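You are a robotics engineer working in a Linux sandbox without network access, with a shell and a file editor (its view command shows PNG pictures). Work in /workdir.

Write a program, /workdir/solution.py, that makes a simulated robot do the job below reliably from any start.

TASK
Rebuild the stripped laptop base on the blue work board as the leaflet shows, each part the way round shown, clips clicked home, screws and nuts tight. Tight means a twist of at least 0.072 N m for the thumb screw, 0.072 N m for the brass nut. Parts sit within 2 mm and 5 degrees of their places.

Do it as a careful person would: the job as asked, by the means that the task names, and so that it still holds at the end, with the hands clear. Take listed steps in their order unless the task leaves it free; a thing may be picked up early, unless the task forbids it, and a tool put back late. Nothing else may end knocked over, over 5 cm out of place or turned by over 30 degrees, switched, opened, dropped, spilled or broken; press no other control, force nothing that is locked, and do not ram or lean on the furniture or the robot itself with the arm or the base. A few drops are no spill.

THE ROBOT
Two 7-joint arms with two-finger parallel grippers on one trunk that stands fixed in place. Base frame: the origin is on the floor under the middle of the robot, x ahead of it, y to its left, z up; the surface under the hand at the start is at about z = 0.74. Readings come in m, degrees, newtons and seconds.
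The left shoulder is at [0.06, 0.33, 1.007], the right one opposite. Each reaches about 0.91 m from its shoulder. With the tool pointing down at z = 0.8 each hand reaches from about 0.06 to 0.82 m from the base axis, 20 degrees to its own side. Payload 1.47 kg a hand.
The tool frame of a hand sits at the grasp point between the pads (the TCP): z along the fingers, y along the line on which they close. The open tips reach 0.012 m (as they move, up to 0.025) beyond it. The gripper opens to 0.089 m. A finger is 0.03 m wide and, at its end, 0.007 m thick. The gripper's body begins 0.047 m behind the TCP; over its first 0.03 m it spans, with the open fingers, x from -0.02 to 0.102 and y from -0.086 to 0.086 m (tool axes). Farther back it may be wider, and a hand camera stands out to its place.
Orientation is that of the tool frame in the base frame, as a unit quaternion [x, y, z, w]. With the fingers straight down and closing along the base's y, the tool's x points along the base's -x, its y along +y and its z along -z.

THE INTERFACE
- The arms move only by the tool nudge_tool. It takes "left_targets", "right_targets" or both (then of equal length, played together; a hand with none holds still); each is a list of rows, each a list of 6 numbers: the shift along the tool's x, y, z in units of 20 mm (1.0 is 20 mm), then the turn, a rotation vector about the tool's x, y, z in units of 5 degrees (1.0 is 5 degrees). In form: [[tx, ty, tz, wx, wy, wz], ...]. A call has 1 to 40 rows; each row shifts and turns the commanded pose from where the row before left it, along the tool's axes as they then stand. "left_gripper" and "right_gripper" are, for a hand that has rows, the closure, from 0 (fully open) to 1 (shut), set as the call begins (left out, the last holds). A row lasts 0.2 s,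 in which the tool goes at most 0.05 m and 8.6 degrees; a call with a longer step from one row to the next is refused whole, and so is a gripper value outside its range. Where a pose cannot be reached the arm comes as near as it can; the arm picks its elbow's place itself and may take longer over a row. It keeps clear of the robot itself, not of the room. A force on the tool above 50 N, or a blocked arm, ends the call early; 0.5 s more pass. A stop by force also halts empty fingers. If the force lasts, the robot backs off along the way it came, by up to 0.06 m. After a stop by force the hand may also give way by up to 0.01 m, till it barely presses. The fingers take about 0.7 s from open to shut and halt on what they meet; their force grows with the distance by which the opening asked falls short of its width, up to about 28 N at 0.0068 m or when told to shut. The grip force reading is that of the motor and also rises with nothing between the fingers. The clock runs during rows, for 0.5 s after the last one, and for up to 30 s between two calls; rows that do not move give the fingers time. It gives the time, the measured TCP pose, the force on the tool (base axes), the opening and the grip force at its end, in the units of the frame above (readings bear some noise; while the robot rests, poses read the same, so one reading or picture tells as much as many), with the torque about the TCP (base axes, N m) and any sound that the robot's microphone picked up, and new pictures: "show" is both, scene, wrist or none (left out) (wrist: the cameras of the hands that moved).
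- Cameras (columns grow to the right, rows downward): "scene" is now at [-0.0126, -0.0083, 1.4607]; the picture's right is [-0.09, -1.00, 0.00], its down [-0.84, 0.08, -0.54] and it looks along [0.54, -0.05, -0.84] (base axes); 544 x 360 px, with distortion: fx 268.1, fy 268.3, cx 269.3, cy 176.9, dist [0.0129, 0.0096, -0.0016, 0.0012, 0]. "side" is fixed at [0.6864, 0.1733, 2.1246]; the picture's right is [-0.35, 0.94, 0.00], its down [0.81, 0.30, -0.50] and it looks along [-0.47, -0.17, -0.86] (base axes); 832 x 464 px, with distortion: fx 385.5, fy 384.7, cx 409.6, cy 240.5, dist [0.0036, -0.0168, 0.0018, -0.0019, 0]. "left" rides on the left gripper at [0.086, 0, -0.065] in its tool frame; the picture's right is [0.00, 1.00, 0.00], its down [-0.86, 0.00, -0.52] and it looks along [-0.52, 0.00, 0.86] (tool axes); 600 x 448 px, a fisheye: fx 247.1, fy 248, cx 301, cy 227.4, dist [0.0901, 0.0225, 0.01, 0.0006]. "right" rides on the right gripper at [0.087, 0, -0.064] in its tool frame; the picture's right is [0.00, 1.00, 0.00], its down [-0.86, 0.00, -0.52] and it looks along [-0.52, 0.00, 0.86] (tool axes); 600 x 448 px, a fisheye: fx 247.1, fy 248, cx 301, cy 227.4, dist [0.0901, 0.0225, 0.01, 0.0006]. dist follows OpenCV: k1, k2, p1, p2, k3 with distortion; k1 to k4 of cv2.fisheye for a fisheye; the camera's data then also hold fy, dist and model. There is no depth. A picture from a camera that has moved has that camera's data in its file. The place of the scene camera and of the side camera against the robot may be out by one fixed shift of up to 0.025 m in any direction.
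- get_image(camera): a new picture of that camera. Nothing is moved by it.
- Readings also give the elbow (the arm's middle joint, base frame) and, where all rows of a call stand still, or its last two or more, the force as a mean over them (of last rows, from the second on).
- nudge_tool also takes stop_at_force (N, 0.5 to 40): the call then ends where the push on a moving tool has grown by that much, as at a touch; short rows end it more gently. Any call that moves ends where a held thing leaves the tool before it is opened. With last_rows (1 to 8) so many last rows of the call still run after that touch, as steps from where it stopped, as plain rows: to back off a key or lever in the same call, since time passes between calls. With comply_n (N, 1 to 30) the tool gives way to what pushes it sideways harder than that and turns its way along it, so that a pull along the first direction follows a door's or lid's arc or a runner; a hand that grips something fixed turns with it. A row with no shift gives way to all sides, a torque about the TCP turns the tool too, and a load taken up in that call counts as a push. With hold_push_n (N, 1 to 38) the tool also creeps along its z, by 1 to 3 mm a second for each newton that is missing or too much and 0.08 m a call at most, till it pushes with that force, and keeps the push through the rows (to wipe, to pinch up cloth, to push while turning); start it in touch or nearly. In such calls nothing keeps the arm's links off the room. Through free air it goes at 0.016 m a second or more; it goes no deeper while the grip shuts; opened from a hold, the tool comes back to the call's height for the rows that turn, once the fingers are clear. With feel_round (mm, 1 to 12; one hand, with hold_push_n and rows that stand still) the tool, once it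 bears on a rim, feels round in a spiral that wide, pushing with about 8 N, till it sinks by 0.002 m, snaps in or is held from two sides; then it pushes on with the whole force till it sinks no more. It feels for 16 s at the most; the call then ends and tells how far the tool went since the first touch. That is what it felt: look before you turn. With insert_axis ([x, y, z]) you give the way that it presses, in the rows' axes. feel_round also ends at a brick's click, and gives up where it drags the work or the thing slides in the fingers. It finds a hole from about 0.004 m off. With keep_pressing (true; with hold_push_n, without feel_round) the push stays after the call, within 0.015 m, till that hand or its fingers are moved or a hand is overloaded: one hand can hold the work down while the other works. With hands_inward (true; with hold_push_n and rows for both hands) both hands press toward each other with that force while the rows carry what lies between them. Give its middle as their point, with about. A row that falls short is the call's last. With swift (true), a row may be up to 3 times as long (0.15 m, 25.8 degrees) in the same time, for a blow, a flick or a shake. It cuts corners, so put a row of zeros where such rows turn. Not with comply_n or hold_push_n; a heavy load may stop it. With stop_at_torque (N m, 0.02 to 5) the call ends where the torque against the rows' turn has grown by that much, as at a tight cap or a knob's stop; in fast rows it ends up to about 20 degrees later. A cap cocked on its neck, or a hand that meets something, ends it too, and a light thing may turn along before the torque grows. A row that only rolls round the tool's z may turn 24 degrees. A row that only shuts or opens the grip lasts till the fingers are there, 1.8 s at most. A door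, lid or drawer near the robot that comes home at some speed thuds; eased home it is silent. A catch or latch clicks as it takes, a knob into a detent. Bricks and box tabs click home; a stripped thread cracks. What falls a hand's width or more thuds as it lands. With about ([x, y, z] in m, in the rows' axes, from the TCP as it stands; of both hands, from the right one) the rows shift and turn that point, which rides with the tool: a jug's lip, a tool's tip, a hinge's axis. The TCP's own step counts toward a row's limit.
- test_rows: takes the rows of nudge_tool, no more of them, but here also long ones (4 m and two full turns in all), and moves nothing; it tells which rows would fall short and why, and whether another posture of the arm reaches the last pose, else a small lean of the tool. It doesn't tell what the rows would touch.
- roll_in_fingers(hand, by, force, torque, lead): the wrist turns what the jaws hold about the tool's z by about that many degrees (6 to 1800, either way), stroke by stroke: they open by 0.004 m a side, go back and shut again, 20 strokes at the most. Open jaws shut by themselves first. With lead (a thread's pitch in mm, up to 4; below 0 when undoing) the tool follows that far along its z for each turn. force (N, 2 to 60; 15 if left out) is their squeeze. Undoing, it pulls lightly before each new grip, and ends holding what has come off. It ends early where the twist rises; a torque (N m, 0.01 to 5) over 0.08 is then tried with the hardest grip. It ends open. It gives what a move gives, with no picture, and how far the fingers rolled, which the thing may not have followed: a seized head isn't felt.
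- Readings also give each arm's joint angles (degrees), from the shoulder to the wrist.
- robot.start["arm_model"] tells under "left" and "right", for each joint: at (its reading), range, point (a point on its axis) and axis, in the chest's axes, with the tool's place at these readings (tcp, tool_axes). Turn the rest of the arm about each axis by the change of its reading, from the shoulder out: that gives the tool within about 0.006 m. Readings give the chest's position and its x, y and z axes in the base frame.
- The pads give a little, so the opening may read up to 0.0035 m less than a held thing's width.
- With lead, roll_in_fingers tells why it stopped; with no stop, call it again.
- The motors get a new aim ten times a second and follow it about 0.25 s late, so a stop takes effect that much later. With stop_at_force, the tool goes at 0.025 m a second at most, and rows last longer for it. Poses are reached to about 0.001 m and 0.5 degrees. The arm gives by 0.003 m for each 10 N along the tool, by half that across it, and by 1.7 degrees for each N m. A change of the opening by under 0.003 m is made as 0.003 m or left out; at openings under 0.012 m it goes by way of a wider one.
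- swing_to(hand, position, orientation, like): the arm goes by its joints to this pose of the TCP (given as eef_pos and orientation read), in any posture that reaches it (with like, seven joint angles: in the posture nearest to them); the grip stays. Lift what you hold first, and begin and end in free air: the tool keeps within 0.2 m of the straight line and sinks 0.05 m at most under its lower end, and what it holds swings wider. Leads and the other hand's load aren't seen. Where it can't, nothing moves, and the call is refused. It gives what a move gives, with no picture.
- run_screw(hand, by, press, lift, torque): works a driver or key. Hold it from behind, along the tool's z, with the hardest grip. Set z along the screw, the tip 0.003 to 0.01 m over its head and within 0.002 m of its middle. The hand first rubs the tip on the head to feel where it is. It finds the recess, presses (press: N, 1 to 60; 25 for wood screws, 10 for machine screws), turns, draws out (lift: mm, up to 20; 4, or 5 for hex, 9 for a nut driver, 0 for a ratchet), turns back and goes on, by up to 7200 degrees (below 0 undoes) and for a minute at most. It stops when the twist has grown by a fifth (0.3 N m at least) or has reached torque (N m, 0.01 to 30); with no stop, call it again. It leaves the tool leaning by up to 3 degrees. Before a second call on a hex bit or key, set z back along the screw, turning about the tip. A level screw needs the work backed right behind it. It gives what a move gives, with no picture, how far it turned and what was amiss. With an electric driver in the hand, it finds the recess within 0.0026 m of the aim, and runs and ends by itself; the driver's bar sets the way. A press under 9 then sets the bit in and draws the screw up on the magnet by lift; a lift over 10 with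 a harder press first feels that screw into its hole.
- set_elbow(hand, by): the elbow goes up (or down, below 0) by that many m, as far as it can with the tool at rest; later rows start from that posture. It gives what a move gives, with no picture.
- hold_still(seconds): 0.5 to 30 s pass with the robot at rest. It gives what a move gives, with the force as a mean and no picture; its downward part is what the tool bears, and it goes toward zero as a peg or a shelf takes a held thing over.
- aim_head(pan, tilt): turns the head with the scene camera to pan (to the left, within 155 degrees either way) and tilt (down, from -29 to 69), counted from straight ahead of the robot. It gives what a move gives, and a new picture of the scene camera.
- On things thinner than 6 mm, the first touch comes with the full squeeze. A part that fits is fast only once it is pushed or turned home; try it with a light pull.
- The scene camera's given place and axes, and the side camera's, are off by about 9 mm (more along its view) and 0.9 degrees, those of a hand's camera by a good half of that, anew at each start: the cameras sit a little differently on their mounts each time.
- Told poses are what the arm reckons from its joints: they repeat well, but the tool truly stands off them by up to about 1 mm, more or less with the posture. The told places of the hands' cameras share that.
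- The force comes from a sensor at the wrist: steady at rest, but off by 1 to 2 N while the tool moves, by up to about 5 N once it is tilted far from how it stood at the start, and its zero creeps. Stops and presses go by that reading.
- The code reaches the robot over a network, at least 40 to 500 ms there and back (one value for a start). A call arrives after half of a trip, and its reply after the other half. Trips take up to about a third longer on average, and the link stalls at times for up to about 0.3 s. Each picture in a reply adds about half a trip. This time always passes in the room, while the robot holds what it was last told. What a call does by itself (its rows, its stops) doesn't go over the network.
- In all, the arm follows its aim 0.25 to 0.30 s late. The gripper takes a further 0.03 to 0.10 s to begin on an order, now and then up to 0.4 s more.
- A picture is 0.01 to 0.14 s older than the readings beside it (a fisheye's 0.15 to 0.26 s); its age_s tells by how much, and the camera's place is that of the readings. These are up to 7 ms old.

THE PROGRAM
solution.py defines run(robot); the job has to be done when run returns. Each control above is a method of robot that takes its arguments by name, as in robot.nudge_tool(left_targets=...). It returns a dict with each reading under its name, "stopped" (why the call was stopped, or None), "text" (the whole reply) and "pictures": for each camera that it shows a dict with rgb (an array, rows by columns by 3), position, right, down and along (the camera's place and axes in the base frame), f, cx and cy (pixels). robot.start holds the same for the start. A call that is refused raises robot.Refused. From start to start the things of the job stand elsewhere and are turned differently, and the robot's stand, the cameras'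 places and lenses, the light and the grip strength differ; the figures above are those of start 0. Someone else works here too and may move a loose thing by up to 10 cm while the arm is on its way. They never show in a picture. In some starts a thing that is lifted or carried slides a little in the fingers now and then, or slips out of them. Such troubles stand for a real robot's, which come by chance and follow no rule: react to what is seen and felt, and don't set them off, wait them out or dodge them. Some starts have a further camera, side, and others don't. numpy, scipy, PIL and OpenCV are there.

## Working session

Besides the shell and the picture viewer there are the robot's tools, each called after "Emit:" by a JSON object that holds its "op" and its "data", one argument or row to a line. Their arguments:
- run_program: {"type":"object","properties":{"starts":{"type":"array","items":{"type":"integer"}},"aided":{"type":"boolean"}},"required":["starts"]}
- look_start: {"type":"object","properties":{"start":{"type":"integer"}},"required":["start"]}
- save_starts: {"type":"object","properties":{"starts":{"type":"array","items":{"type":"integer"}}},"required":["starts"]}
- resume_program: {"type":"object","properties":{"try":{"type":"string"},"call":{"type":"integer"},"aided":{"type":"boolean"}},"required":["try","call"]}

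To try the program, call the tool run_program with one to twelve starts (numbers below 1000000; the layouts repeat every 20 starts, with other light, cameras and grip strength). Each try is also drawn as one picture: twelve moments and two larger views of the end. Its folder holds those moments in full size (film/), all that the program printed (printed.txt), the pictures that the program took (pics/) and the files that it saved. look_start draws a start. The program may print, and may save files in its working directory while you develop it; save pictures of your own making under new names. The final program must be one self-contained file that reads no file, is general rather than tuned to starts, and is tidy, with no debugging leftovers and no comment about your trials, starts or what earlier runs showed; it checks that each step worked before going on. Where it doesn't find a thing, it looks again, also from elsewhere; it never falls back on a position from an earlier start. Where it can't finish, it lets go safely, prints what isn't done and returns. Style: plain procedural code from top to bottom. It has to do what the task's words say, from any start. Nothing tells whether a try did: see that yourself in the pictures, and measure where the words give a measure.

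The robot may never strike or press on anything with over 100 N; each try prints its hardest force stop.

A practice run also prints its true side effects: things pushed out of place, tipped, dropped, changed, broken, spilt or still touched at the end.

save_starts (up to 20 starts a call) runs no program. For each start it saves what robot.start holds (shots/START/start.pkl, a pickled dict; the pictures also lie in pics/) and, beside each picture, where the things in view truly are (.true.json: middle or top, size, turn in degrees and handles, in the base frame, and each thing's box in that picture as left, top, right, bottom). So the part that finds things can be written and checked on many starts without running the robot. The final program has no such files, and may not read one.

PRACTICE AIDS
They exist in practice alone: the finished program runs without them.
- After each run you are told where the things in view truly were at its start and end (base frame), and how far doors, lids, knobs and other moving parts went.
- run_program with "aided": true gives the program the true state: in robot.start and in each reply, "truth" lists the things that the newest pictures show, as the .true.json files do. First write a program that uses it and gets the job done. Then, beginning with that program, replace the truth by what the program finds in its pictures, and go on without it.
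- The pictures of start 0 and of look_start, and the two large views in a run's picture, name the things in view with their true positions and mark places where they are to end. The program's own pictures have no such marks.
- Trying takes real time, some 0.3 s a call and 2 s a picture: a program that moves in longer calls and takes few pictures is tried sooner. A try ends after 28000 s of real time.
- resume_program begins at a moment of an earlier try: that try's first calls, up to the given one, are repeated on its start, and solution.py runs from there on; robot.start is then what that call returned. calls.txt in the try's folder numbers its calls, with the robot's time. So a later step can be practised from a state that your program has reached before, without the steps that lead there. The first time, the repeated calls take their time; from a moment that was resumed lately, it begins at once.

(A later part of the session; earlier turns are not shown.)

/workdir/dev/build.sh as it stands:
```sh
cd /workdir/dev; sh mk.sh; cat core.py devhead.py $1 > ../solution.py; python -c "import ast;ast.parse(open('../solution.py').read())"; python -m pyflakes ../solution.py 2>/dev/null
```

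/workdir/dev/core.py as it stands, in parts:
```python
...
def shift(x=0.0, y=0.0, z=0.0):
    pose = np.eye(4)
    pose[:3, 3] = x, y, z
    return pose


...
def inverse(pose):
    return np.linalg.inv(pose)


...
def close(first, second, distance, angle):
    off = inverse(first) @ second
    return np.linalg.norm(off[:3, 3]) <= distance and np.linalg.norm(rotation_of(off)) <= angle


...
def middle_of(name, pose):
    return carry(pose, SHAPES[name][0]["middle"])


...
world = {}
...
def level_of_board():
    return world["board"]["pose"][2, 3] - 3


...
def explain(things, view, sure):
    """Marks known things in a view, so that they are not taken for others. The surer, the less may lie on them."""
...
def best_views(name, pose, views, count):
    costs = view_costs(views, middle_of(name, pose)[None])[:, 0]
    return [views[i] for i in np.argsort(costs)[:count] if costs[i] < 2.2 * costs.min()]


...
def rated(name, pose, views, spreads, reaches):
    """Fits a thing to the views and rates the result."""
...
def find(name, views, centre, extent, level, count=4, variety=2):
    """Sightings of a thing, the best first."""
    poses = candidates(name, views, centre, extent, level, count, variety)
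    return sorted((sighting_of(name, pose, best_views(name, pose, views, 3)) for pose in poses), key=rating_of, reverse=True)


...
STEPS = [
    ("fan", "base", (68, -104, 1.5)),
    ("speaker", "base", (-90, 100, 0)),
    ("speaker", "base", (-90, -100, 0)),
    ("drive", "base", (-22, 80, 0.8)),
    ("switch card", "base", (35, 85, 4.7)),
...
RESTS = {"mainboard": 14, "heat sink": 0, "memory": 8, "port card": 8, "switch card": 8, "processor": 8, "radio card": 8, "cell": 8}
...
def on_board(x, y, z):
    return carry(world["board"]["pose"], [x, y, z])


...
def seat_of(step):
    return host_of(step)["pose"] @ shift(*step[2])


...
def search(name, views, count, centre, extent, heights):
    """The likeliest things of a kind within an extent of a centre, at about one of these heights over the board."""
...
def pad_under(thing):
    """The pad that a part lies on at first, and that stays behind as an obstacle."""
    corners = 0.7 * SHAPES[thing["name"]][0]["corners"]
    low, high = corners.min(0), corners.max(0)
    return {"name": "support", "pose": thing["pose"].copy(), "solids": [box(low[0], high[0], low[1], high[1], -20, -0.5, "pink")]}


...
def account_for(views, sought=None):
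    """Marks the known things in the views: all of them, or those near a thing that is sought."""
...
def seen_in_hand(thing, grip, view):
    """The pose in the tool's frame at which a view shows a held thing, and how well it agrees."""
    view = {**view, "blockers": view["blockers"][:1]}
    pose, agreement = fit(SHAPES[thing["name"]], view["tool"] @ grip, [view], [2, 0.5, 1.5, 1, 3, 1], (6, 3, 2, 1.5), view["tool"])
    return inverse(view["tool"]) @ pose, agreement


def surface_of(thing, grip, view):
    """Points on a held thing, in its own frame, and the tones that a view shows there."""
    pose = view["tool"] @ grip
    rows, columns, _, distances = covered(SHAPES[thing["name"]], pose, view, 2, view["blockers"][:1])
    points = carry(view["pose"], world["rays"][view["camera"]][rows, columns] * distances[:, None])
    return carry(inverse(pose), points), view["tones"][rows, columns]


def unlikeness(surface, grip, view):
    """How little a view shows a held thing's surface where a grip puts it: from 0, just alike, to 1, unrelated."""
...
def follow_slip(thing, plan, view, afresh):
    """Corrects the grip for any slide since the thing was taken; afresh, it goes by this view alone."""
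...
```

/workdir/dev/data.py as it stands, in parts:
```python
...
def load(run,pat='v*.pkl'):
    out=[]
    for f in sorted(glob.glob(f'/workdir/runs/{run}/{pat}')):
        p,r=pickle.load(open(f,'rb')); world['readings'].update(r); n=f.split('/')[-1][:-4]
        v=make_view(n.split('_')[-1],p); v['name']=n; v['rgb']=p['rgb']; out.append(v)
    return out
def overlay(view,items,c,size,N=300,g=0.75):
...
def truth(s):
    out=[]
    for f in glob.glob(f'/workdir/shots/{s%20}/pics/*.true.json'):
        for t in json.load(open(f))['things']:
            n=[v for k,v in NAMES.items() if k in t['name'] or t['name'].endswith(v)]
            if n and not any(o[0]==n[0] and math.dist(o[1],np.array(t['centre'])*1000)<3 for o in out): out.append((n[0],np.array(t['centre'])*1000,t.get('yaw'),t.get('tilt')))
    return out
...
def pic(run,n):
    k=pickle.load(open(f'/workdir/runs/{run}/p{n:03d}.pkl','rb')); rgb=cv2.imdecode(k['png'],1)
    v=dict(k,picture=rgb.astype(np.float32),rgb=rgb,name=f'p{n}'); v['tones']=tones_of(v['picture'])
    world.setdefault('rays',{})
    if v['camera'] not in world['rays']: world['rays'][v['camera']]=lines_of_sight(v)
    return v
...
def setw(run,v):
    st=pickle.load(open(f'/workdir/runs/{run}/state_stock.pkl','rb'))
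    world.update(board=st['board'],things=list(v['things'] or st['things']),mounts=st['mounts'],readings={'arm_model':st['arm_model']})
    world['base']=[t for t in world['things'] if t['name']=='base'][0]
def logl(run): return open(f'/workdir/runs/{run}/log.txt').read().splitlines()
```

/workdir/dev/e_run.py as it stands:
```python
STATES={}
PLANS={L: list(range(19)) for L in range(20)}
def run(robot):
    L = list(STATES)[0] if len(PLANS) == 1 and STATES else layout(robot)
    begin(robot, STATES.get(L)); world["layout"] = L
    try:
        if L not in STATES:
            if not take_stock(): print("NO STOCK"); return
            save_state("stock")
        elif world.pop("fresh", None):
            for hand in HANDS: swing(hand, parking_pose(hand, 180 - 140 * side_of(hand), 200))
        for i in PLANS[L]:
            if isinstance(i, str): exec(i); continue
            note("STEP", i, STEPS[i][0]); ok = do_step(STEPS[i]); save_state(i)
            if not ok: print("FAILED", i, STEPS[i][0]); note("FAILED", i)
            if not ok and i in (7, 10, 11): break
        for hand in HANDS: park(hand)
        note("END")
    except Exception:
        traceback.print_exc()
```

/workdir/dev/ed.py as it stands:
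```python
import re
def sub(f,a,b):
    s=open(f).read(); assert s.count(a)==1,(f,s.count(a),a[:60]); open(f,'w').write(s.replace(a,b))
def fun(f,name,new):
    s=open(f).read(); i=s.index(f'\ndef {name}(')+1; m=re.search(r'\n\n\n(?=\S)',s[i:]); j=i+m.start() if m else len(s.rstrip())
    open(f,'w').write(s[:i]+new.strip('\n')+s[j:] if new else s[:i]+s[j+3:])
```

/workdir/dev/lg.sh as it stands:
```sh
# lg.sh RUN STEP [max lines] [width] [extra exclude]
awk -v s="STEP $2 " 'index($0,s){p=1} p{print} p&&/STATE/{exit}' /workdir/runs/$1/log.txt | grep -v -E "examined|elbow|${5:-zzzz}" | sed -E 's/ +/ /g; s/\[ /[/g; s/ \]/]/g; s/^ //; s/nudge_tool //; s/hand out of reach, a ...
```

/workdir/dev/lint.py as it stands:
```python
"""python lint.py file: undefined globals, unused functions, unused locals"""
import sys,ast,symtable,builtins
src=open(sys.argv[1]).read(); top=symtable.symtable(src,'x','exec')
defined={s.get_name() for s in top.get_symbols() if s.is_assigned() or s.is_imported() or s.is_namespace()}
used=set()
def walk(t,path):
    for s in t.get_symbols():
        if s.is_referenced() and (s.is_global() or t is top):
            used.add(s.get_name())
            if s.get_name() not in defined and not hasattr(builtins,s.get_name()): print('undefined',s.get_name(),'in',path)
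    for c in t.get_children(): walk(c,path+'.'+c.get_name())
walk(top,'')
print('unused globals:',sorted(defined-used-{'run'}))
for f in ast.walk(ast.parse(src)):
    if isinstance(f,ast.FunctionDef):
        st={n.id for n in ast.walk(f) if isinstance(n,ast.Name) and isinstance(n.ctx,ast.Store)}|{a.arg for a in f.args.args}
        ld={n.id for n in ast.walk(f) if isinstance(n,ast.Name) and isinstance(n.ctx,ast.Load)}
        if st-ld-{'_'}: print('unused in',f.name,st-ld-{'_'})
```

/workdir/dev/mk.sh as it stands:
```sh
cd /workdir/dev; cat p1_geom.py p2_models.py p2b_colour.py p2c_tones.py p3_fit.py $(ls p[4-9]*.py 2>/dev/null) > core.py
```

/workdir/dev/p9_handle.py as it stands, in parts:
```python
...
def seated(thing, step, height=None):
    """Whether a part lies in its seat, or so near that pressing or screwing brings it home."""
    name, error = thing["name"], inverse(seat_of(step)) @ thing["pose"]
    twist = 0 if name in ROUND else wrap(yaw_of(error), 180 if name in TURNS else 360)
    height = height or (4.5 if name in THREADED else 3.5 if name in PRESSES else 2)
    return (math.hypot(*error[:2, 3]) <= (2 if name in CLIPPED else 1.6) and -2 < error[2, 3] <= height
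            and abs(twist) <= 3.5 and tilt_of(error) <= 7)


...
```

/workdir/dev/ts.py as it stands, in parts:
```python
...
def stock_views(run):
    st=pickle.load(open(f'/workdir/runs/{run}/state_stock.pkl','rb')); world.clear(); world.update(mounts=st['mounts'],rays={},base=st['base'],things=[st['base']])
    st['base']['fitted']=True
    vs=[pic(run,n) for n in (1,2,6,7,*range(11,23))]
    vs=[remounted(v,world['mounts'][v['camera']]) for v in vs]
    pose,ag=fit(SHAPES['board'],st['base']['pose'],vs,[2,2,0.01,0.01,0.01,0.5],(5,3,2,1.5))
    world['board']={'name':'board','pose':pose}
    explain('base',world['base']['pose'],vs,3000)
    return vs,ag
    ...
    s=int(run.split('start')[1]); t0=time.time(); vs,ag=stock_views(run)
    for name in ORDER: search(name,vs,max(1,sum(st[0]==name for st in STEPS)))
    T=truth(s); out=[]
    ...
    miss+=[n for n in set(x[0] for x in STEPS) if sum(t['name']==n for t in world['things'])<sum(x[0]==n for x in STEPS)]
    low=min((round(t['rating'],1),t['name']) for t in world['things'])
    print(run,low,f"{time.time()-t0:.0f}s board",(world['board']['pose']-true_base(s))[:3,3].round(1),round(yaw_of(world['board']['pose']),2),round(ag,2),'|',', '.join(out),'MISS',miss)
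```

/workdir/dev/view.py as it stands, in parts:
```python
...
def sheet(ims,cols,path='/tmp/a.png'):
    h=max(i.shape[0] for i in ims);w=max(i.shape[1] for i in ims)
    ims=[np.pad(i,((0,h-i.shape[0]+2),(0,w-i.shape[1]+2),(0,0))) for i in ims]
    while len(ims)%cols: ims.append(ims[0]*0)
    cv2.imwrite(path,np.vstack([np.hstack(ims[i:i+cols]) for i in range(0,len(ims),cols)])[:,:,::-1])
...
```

```bash
cd /workdir/dev; sh lg.sh 012_start12 16 46 170 "host"; echo; sh lg.sh 012_start0 16 30 170 "host"; grep -h -B1 -A3 "STEP 16" ../runs/011*/log.txt | grep -c STEP; grep -h "shut" ../runs/011_start1/log.txt | cut -c1-150 | head
```

```text
922 p313 1993.5 STEP 16 cell
924 p314 1996.8 plan left put [[0. 3. 25.19] r[127.3 -127.3 -0.]] 29 0.67 0.97
926 p315 1999.0 plan left put [[0. 3. 25.19] r[127.3 -127.3 -0.]] 29 0.54 0.64
928 p315 2002.1 down -0.37 [0.09 -0.34 0.37] 29.20 [0.1 -0.2 -0.3]
929 p315 2004.0 !! stopped in row 1 (left hand): the held thing left the tool; 
929 p315 2004.0 shut [[0.3 2.3 2.83] r[0.1 0.2 -0.]] 10.40 [-0.4 0. 1.] 0.0
933 p316 2008.8 plan left put [[0. 3. 25.19] r[127.3 -127.3 -0.]] 29 0.32 0.98
935 p317 2011.0 plan left put [[0. 3. 25.19] r[127.3 -127.3 -0.]] 29 0.19 0.59
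937 p317 2014.2 down -0.52 [-0.26 -0.43 0.52] 28.80 [0. -0.1 0.]
938 p317 2015.3 shut [[0.24 0.52 -0.42] r[-0.2 -0.1 -0.1]] 20.00 [0.1 0. 0.] 25.0
939 p318 2015.3 in hand [-1.48 -0.21 0.86] [0.08 5.37 -0.] 0.48
944 p320 2022.2 slip [1.42 0.18 -0.51] [-0.37 -7.11 0.01] 0.56 20.00
945 p320 2025.0 touch [[0.26 -0.16 6.05] r[0. -0.2 0.1]] [0.3 -0.2 -0.1] [0.01 -0.02 0.] 20.00
950 p322 2029.9 slip [-0.27 -0.36 -1.17] [-0.08 -7.5 0.02] 0.39 20.00
951 p322 2032.1 touch [[0.03 0.69 7.01] r[0.2 0.1 0.]] [0.3 -0.2 0.] [0.03 0.02 -0.01] 20.00
954 p322 2037.3 laid [-0.15 -0.81 16.32] [0.3 -0.4 0.5]
958 p323 2043.4 plan left put [[0. 3. 25.19] r[127.3 -127.3 -0.]] 29 59.77 0.95
960 p324 2046.9 plan left put [[0. 3. 25.19] r[127.3 -127.3 -0.]] 29 27.06 0.55
962 p325 2050.1 plan left put [[0. 3. 25.19] r[127.3 127.3 0.]] 29 41.77 0.63
964 p326 2052.9 plan left put [[0. 3. 25.19] r[127.3 127.3 0.]] 29 40.91 0.67
966 p326 2056.8 down 10.95 [-0.75 -0.61 -10.95] 28.80 [0.4 0.2 0.9]
970 p327 2069.4 plan right put [[0. 3. 25.19] r[127.3 127.3 0.]] 29 88.48 0.96
972 p328 2073.0 plan right put [[0. 3. 25.19] r[127.3 127.3 0.]] 29 46.10 0.63
974 p329 2075.8 plan right put [[0. 3. 25.19] r[127.3 127.3 0.]] 29 46.18 0.62
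976 p329 2080.1 down 4.05 [0.4 0.31 -4.05] 29.60 [-1.2 -1. 0.3]
986 p332 2102.2 !! right OOR: row 4 (row 4: joint 1 at its end ; short by 0.009 m and 0.0 degrees)
986 p332 2102.2 TRAVEL failed [[8.02 -4.86 0.82] r[0.1 0.5 -0.1]] [175.5 -69.9 -94.2 74.6 -69.2 91.7 -111.7]
987 p332 2103.1 !! right OOR: row 1 (row 1: joint 1 at its end ; short by 0.007 m and 0.0 degrees)
1012 p346 2134.6 plan left put [[0. 3. 25.19] r[127.3 -127.3 -0.]] 29 82.57 0.95
1014 p347 2137.8 plan left move [[0. 12. 25.19] r[127.3 127.3 0.]] 29 36.61 0.66
1016 p348 2140.6 plan left move [[0. 12. 25.19] r[127.3 127.3 0.]] 29 28.54 0.63
1018 p348 2144.4 down 11.13 [0.05 -0.53 -11.13] 28.40 [-0.5 1.1 0.7]
1022 p349 2154.8 plan right put [[0. 3. 25.19] r[127.3 127.3 0.]] 29 78.50 0.96
1024 p350 2158.1 plan right put [[0. 3. 25.19] r[127.3 -127.3 -0.]] 29 33.20 0.66
1026 p351 2161.6 plan right put [[0. 3. 25.19] r[127.3 127.3 0.]] 29 37.40 0.66
1028 p351 2165.2 down 17.54 [0.17 0.47 -17.54] 28.80 [-1.2 -0.8 1.6]
1032 p352 2176.1 plan left put [[0. 3. 25.19] r[127.3 -127.3 -0.]] 29 70.91 0.95
1034 p353 2179.2 plan left put [[0. 3. 25.19] r[127.3 -127.3 -0.]] 29 51.94 0.57
1036 p354 2186.7 plan left put [[0. 3. 25.19] r[127.3 -127.3 -0.]] 26 19.17 0.49
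1038 p355 2190.6 plan left move [[0. 12. 25.19] r[127.3 127.3 0.]] 26 27.23 0.56
1040 p356 2194.1 plan left move [[0. 12. 25.19] r[127.3 127.3 0.]] 26 29.05 0.76
1042 p356 2197.8 down 14.54 [0.86 0.19 -14.54] 26.00 [0.3 0.1 0.2]
1045 p357 2206.7 plan left put [[0. 3. 25.19] r[127.3 -127.3 -0.]] 29 74.65 0.96
1047 p358 2209.8 plan left put [[0. 3. 25.19] r[127.3 127.3 0.]] 29 38.76 0.61
1049 p359 2213.3 plan left put [[0. 3. 25.19] r[127.3 -127.3 -0.]] 29 43.42 0.65
1051 p360 2220.6 plan left put [[0. 3. 25.19] r[127.3 -127.3 -0.]] 29 21.50 0.40

1294 p370 3001.7 STEP 16 cell
1298 p371 3010.5 plan right put [[0. 3. 25.19] r[127.3 127.3 0.]] 29 0.11 0.97
1300 p372 3012.5 plan right put [[0. 3. 25.19] r[127.3 127.3 0.]] 29 0.04 0.62
1302 p372 3015.5 down 0.24 [-0.13 0.62 -0.24] 28.90 [0.2 -0.1 -0.6]
1303 p372 3016.9 shut [[-0.01 -0.61 0.33] r[0.3 0. 0.1]] 20.00 [0.2 -0.1 -0.5] 27.7
1304 p373 3016.9 in hand [-0.65 -0.11 0.14] [0.02 1.1 -0.01] 0.67
1309 p375 3023.8 slip [-6.55 0.06 5.33] [0.1 3.54 -0.] 0.59 20.00
1310 p375 3027.6 touch [[0.32 0.37 -0.84] r[-0.1 -0.1 -0.1]] [0. -0.3 0.4] [0.06 0.01 -0.02] 20.00
1315 p377 3032.1 CHECK cell [[0.84 -1.26 -5.05] r[0. 0. 0.1]] 0.33 
1317 p377 3038.6 pressed 26 [0.4 -0.33 0.21] [-0.4 -1.8 2.6]
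1318 p377 3041.6 pressed 38 [-0.3 -0.23 0.31] [-0.9 -2.1 3.2]
1319 p377 3043.8 pressed 40 [-0. 0.07 0.31] [-2. -2.3 4.4]
1322 p378 3050.6 plan right put [[0. 3. 25.19] r[127.3 127.3 0.]] 26 38.44 0.89
1324 p379 3053.8 plan right put [[0. 3. 25.19] r[127.3 127.3 0.]] 29 37.51 0.45
1326 p379 3058.2 down 3.98 [-0.77 0.15 -3.98] 28.90 [0.5 -0.5 0.2]
1329 p380 3063.3 plan right put [[0. 3. 25.19] r[127.3 -127.3 -0.]] 26 39.04 0.90
1331 p381 3066.2 plan right move [[0. 12. 25.19] r[127.3 127.3 0.]] 26 27.49 0.58
1333 p382 3068.8 plan right put [[0. 3. 25.19] r[127.3 127.3 0.]] 26 17.96 0.76
1335 p383 3070.8 plan right put [[0. 3. 25.19] r[127.3 -127.3 -0.]] 26 38.38 0.95
1337 p384 3074.0 plan right put [[0. 3. 25.19] r[127.3 127.3 0.]] 29 1.29 0.69
1347 p389 3083.5 found cell [[442.15 -189.6 761.84] r[3.5 0.5 66.3]] 4.38
1349 p390 3088.0 plan right put [[0. 3. 25.19] r[127.3 -127.3 -0.]] 29 37.96 0.89
1351 p391 3091.0 plan right put [[0. 3. 25.19] r[127.3 -127.3 -0.]] 26 37.69 0.44
1353 p391 3095.6 down 3.83 [0.11 0.12 -3.83] 25.90 [-0.4 -0.5 0.7]
1356 p392 3100.9 plan right put [[0. 3. 25.19] r[127.3 127.3 0.]] 26 37.83 0.89
1358 p393 3103.9 plan right put [[0. 3. 25.19] r[127.3 127.3 0.]] 29 33.55 0.78
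1360 p394 3106.8 plan right move [[0. 12. 25.19] r[127.3 127.3 0.]] 26 28.36 0.72
1362 p394 3111.4 down 1.09 [-0.28 0.19 -1.09] 25.70 [0.2 -0.2 0.1]
1363 p394 3112.4 shut [[-0.09 -1.11 2.65] r[0.1 -0. -0.3]] 10.00 [0.5 -0.6 3.7] 0.6
1367 p395 3123.0 plan right put [[0. 3. 25.19] r[127.3 -127.3 -0.]] 29 37.45 0.96
1
   9 p002   18.5 shut [[-0.07  0.12  0.06] r[-0.2 -0.   0.1]] 56.00 [0.2 0.1 0.2] 27.2
  45 p016   74.0 shut [[0.29 0.35 0.28] r[-0.   0.  -0.1]] 16.00 [-0.2 -0.6  0. ] 20.2
  78 p026  134.2 shut [[-0.25  0.46  0.22] r[-0.  -0.  -0.2]] 16.00 [ 0.  -0.4 -0.1] 19.5
 105 p035  195.1 shut [[-0.1  -0.57 -0.09] r[0.  0.1 0.1]] 54.00 [-0.3 -0.4 -0.2] 27.6
 138 p045  250.4 shut [[-0.12 -0.44 -0.43] r[0.  0.2 0.1]] 14.00 [-0.2 -0.8  0. ] 22.3
 161 p053  290.3 shut [[-0.22 -0.24  0.17] r[0.  0.1 0. ]] 14.00 [-0.1 -0.2 -0.1] 20.1
 184 p061  329.6 shut [[-0.21  0.49 -0.11] r[ 0.1  0.2 -0.3]] 16.00 [-0.2 -0.8 -0.2] 19.7
 217 p071  386.5 shut [[-0.02  0.44  0.  ] r[ 0.  -0.1 -0.1]] 48.00 [-1.  -0.7  0.3] 27.7
```

```bash
cd /workdir/dev; cat > tsl4.py <<'E'
from data import *
L=[]
core.note=lambda *a:L.append(a)
res={}; t0=time.time(); n=0
for run,name,a,b,grip,sl,rot,err in pickle.load(open('sl.pkl','rb')):
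    if run<'012': continue
    A,B=pic(run,a),pic(run,b); B['blockers']=B['blockers'][:1]; th={'name':name}
    plan={'grip':grip.copy()}; plan['seen']=seen_in_hand(th,grip,A)[0]; plan['surface']=surface_of(th,plan['seen'],A)
    u=unlikeness(plan['surface'],plan['seen'],B); res.setdefault(name,[]).append(round(u,2)); L.clear()
    follow_slip(th,plan,B,False); n+=1
    if not close(plan['grip'],grip,0.01,0.01): print(run[2:],name,b,'true',None if err is None else err.round(1),np.round(L[0][1:3],2),L[0][3].round(1),L[0][4].round(1))
for k in res: print(k,sorted(res[k]))
print((time.time()-t0)/n)
E
python tsl4.py
cat > tk.py <<'E'
"""rating at seats: true parts and empty seats"""
from data import *
core.note=lambda *a:None
pos={};neg={}
for run in ('012_start0','012_start12','012_start4','012_start9','012_start2','012_start13'):
    for l in logl(run):
        m=re.search(r'STEP (\d+)',l)
        if m: i=int(m[1])
        m=re.search(r'p(\d+) .* CHECK',l)
        if m:
            vs=[pic(run,int(m[1])-1),pic(run,int(m[1]))]; setw(run,vs[1]); st=STEPS[i]
            th=min([t for t in world['things'] if t['name']==st[0] and not t.get('fitted')],key=lambda t:math.dist(t['pose'][:3,3],seat_of(st)[:3,3]))
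            account_for(vs,th); s=rated(st[0],th['pose'],vs,[2,2,2,2,2,3],(8,4,2,1.5))
            pos.setdefault(st[0],[]).append(f"{s['rating']:.1f}/{s['agreement']:.2f}/{(inverse(seat_of(st))@s['pose'])[2,3]:.1f}")
            for st2 in STEPS[i+1:]:
                if (st2[1]=='base' or i>7) and math.dist(seat_of(st2)[:2,3],seat_of(st)[:2,3])<65 and st2[0] not in ('heat sink','nut','mainboard'):
                    s=rated(st2[0],seat_of(st2),vs,[2,2,2,2,2,3],(8,4,2,1.5)); neg.setdefault(st2[0],[]).append(f"{s['rating']:.1f}/{s['agreement']:.2f}")
for k in pos: print(k,' '.join(pos[k]),'\n    empty:',' '.join(neg.get(k,[])[:8]))
E
python tk.py
```

```text
2_start0 mainboard 77 true [ 0.6  0.4 -0.9] [0.23 0.06] [ 0.6 -0.1  2.2] [-0.4  3.9  0.3]
2_start0 battery 431 true None [0.32 0.03] [-0.1  0.2  6.3] [-0.6 -0.  -0. ]
2_start13 switch card 79 true [-1.   0.2  1.2] [0.16 0.04] [ 1.7  0.1 -0.4] [ 0.   0.3 -0. ]
2_start9 speaker 41 true [-0.2 -0.3  1.3] [0.09 0.05] [ 0.3 -0.   0.6] [0.  0.2 0.1]
fan [0.02, 0.03, 0.04, 0.04, 0.05, 0.05]
speaker [0.04, 0.04, 0.05, 0.06, 0.06, 0.07, 0.07, 0.09, 0.09, 0.13, 0.31]
drive [0.03, 0.04, 0.04, 0.04, 0.05, 0.05]
switch card [0.04, 0.04, 0.06, 0.06, 0.07, 0.16]
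port card [0.01, 0.02, 0.02, 0.03, 0.04, 0.05]
jack [0.13, 0.16, 0.17, 0.2, 0.2, 0.24]
mainboard [0.03, 0.03, 0.03, 0.03, 0.03, 0.23]
screw [0.23, 0.23, 0.24, 0.35, 0.42, 0.42, 0.49]
processor [0.02, 0.02, 0.06]
heat sink [0.12, 0.12, 0.16, 0.16, 0.2, 0.2, 0.2, 0.21, 0.22]
nut [0.07, 0.11, 0.12, 0.14, 0.18, 0.32, 0.34]
memory [0.04, 0.05, 0.06, 0.06, 0.07, 0.09, 0.1, 0.1, 0.13, 0.13, 0.13, 0.14, 0.15, 0.16, 0.16, 0.17, 0.17, 0.18, 0.18, 0.22]
cell [0.11, 0.16]
radio card [0.01, 0.03]
battery [0.03, 0.32]
0.10072510411040951
fan 3.8/0.73/0.0 4.0/0.74/0.6 4.2/0.74/0.1 3.6/0.64/0.3 4.1/0.74/0.1 2.9/0.58/-0.1 
    empty: 
speaker 3.6/0.82/-1.5 3.9/0.78/-0.6 3.7/0.73/-0.1 3.6/0.72/-0.1 3.4/0.75/-1.0 3.5/0.74/-0.3 2.3/0.60/-0.6 3.9/0.79/-0.1 3.8/0.81/-1.0 2.2/0.64/-1.0 3.4/0.75/-0.1 
    empty: 
drive 4.5/0.58/0.2 4.4/0.61/0.2 3.8/0.58/0.4 4.3/0.57/0.5 4.6/0.64/0.4 4.3/0.63/1.3 
    empty: 
switch card 2.8/0.65/-0.3 2.4/0.55/-0.1 2.5/0.59/-0.2 2.6/0.59/0.1 3.1/0.66/-0.1 3.0/0.66/0.2 
    empty: -2.0/0.16 -2.1/0.18 -2.0/0.18 -2.2/0.15 -1.9/0.17 -2.4/0.10
port card 2.9/0.66/0.3 2.8/0.62/0.6 2.7/0.64/-0.2 3.2/0.66/0.4 3.1/0.65/-0.0 2.5/0.67/-0.3 
    empty: -2.0/0.23 -2.0/0.22 -1.8/0.25 -2.1/0.21 -2.0/0.23 -2.0/0.22
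jack 1.3/0.39/-0.4 3.0/0.61/2.6 3.1/0.67/1.8 3.0/0.51/3.5 3.0/0.61/1.1 2.6/0.59/2.5 
    empty: -0.0/0.45 0.2/0.38 -0.1/0.45 0.4/0.46 -0.4/0.47 0.5/0.51 -0.7/0.34 0.6/0.45
mainboard 3.1/0.54/-0.2 3.1/0.55/0.0 3.1/0.54/-0.1 3.1/0.53/-0.2 3.1/0.54/-0.1 3.1/0.53/-0.1 
    empty: 
screw 4.4/0.56/2.5 3.6/0.66/1.8 4.7/0.67/2.8 5.0/0.74/1.9 3.0/0.64/2.2 2.8/0.46/3.3 2.4/0.51/2.2 
    empty: 
processor 5.1/0.77/0.3 4.8/0.72/0.1 
    empty: -2.2/0.14
heat sink 3.9/0.60/0.5 3.8/0.58/0.6 
    empty: 
nut 3.9/0.85/3.3 3.0/0.71/3.1 3.6/0.77/3.1 
    empty: 
cell 1.3/0.33/-5.2 5.3/0.71/0.9 
    empty: -1.9/0.27 -2.0/0.25 -2.0/0.25 -2.0/0.26 -1.9/0.26
radio card 4.1/0.73/0.3 3.3/0.64/0.6 
    empty: -2.3/0.13 -1.9/0.20 -2.4/0.11 -2.4/0.15 -2.9/0.12 -2.4/0.13 -2.5/0.14 -1.9/0.21
battery 5.2/0.76/1.6 4.5/0.60/2.6 
    empty: 
memory 2.0/0.51/-0.2 2.5/0.60/-0.1 
    empty: 0.2/0.32 -0.2/0.25 0.0/0.24 -0.1/0.28 -0.2/0.26 -0.1/0.28 -0.9/0.22 0.2/0.28
```

```bash
cd /workdir/dev; python - <<'E'
from ed import *
sub('p9_handle.py','-2 < error[2, 3]','-3 < error[2, 3]')
sub('ts.py',"explain('base',world['base']['pose'],vs,3000)","[explain([world['base']],v,3000) for v in vs]")
sub('ts.py',"search(name,vs,max(1,sum(st[0]==name for st in STEPS)))","f=search(name,vs,max(1,sum(st[0]==name for st in STEPS)),on_board(-45,0,0),(185,470),[RESTS.get(name,0)]); world['things']+=f+[pad_under(t) for t in f if name in RESTS]")
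sub('ts.py',"low=min((round(t['rating'],1),t['name']) for t in world['things'])","low=min((round(float(t['rating']),1),t['name']) for t in world['things'] if 'rating' in t)")
E
cat > td.py <<'E'
"""search for dropped things"""
from data import *
core.note=lambda *a:None
for hs in ((0,10),(6,)):
  for run,name,ns,c in (('012_start0','memory',range(226,230),(494,-81,766)),('012_start0','memory',range(230,246),(494,-81,766)),('012_start2','screw',range(304,320),(664,93,757)),('012_start9','screw',range(143,147),(491,-93,766)),('012_start9','screw',range(147,163),(491,-93,766))):
    vs=[pic(run,n) for n in ns]; setw(run,vs[0]); t=time.time(); account_for(vs); t1=time.time()
    S=search(name,vs,2,np.array(c)+[30,-40,0],(125,125),hs)
    print(hs,run[4:],name,len(vs),f'{t1-t:.0f}s {time.time()-t1:.0f}s',[(round(float(s['rating']),1),round(math.dist(middle_of(name,s['pose']),c))) for s in S[:6]])
E
sh mk.sh; (python td.py > /tmp/td.txt 2>&1 &) ; python ts.py 012_start0 012_start12 012_start13 012_start2 012_start4 012_start9 2>&1 | cut -c1-330; cat /tmp/td.txt
```

```text
012_start0 (1.4, 'screw') 37s board [ 0.2 -0.2 -0.2] -0.03 0.61 | sp 4.3 e1 t0/0, sp 4.3 e1 t0/0, nu 6.0 e0 t3/0, nu 5.4 e0 t3/0, ja 4.6 e1 t1/0, sc 4.5 e1 t91/90, sc 1.4 e7 t96/90 MISS []
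012_start12 (1.5, 'screw') 36s board [-0.1  0.   0.6] 0.07 0.54 | sp 3.6 e1 t1/0, sp 3.2 e1 t1/0, nu 5.9 e1 t3/0, nu 5.2 e2 t3/180, ja 3.5 e1 t5/0, sc 3.9 e1 t92/90, sc 1.5 e466 t89/90 MISS ['screw']
012_start13 (1.7, 'pad') 37s board [-0.2 -0.1 -0.4] -0.07 0.57 | sp 4.5 e1 t1/0, sp 4.5 e1 t1/0, nu 5.6 e1 t1/0, nu 5.3 e1 t1/0, ja 4.5 e1 t1/0, sc 6.4 e2 t91/90, sc 5.3 e2 t92/90 MISS []
012_start2 (2.0, 'pad') 36s board [ 0.1 -0.4  0.1] -0.02 0.63 | sp 4.8 e1 t1/0, sp 2.2 e9 t78/90, nu 5.7 e1 t1/0, nu 5.2 e1 t6/0, ja 5.0 e1 t2/0, sc 6.7 e2 t87/90, sc 6.4 e2 t87/90 MISS []
012_start4 (3.8, 'battery') 45s board [-0.2 -0.1 -0.3] 0.09 0.62 | sp 5.0 e2 t1/0, sp 4.6 e1 t0/0, nu 5.6 e0 t1/0, nu 5.2 e1 t0/0, ja 5.4 e2 t91/90, sc 6.6 e1 t89/90, sc 6.6 e1 t88/90 MISS []
012_start9 (1.9, 'pad') 41s board [-0.   0.1  0.3] 0.02 0.61 | sp 4.3 e0 t1/0, sp 4.1 e1 t26/27, nu 5.7 e1 t1/0, nu 4.9 e1 t90/90, ja 4.0 e0 t90/90, sc 6.0 e2 t86/90, sc 5.1 e2 t90/90 MISS []
(0, 10) start0 memory 4 1s 1s [(1.9, 16)]
(0, 10) start0 memory 16 1s 2s [(3.5, 5)]
(0, 10) start2 screw 16 1s 4s [(1.0, 4)]
(0, 10) start9 screw 4 1s 2s [(4.1, 3), (0.7, 72)]
(0, 10) start9 screw 16 1s 3s [(3.0, 3), (1.5, 89)]
(6,) start0 memory 4 1s 1s [(1.8, 11)]
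(6,) start0 memory 16 2s 1s [(2.2, 15)]
(6,) start2 screw 16 1s 2s [(0.6, 5)]
(6,) start9 screw 4 0s 1s [(4.6, 3), (1.0, 97)]
(6,) start9 screw 16 1s 2s [(2.8, 3)]
```

```bash
cd /workdir/dev; cat > /tmp/t.py <<'E'
import sys; sys.path.insert(0,'/workdir/dev')
from ts import *
print([(c,y) for n,c,y,t in truth(12) if n=='screw'])
c=[c for n,c,y,t in truth(12) if n=='screw' and c[1]>250][0]
for sure in (300,15):
    vs,ag=stock_views('012_start12')
    f=search('sticker',vs,1,on_board(-45,0,0),(185,470),[0]) if sure==300 else []
    print(f and (f[0]['pose'][:3,3],f[0]['rating']))
    S=find('screw',vs,on_board(-45,0,0)[:2],(185,470),level_of_board(),8)
    print([(round(float(s['rating']),1),round(math.dist(middle_of('screw',s['pose']),c))) for s in S])
for ns in (range(90,94),range(99,115),range(120,124),range(126,130)):
    vs=[pic('012_start12',n) for n in ns]; setw('012_start12',vs[0]); world['things']=[t for t in world['things'] if t['name']!='screw' or t.get('fitted')]; account_for(vs)
    S=search('screw',vs,2,c+[30,-40,0],(125,125),(0,10))
    print([(round(float(s['rating']),1),round(math.dist(middle_of('screw',s['pose']),c))) for s in S])
vs,ag=stock_views('012_start12'); b=best_views('screw',shift(*c),vs,3)
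ims=[overlay(v,[],c,70,330) for v in b]+[overlay(pic('012_start12',n),[],c,70,330) for n in (115,116,120)]
V.sheet(ims,3)
E
python /tmp/t.py
```

```text
[(array([354., 435., 754.]), -84.0), (array([358., 283., 754.]), 19.0)]
(array([352.57, 452.08, 746.01]), 4.820233759281944)
[(3.9, 149), (3.1, 148), (3.0, 185), (3.0, 147), (2.8, 183), (2.1, 193), (2.1, 148), (1.9, 207), (1.5, 684), (1.4, 683), (1.3, 192), (1.1, 183), (0.9, 204), (0.9, 183), (0.2, 565), (-0.1, 564)]
[]
[(4.0, 24), (3.9, 149), (3.9, 24), (3.1, 148), (3.0, 185), (3.0, 147), (2.8, 183), (2.1, 193), (2.1, 148), (1.9, 207), (1.3, 192), (1.1, 183), (0.9, 204), (0.9, 183), (0.2, 565), (-0.1, 564)]
[]
[(3.5, 3), (1.4, 171)]
[(3.2, 5), (0.8, 124)]
[(2.7, 75), (2.1, 5)]
```

View /tmp/a.png

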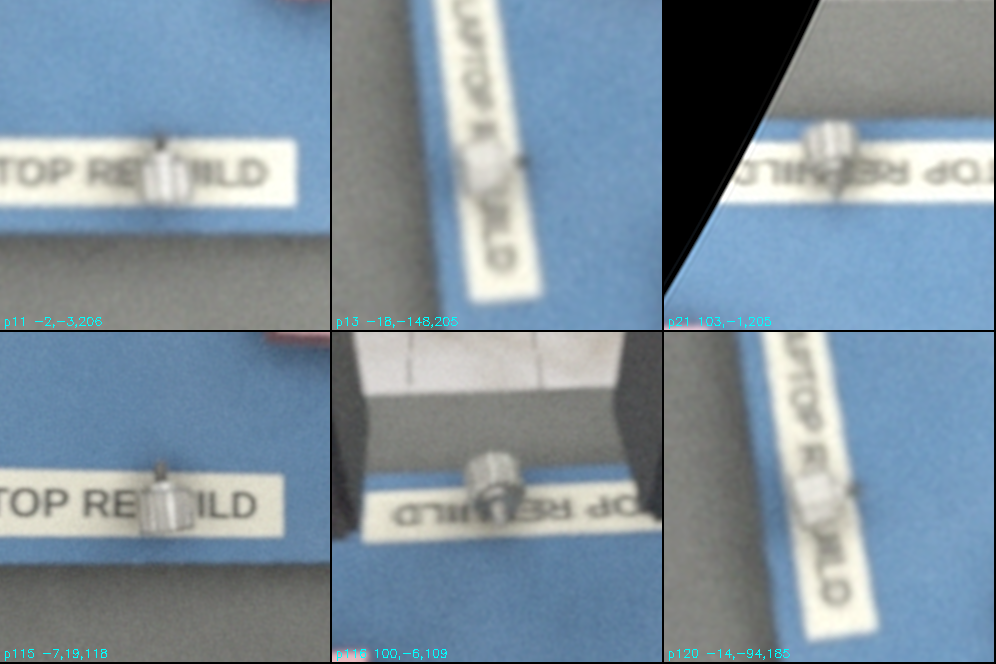

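```bash
cd /workdir/dev; python mkrun.py '{0:[7,8,9],12:[7,10,11,12,13],13:[7,8,9],4:[7,10,11,12,13],9:[6,7,10,11,12,13],2:[1,2,7,14,15],5:[7,14,15,16,17,18],8:[6,7,10,11],14:[0,6,7,8],15:[1,2,7,14,15,16,17],1:[7,8,9],3:[7,10,11,14,15,16,17]}' 2700 && sh build.sh e_run.py; python lint.py ../solution.py
```

```text
unused globals: ['TRUE_NAMES']
```

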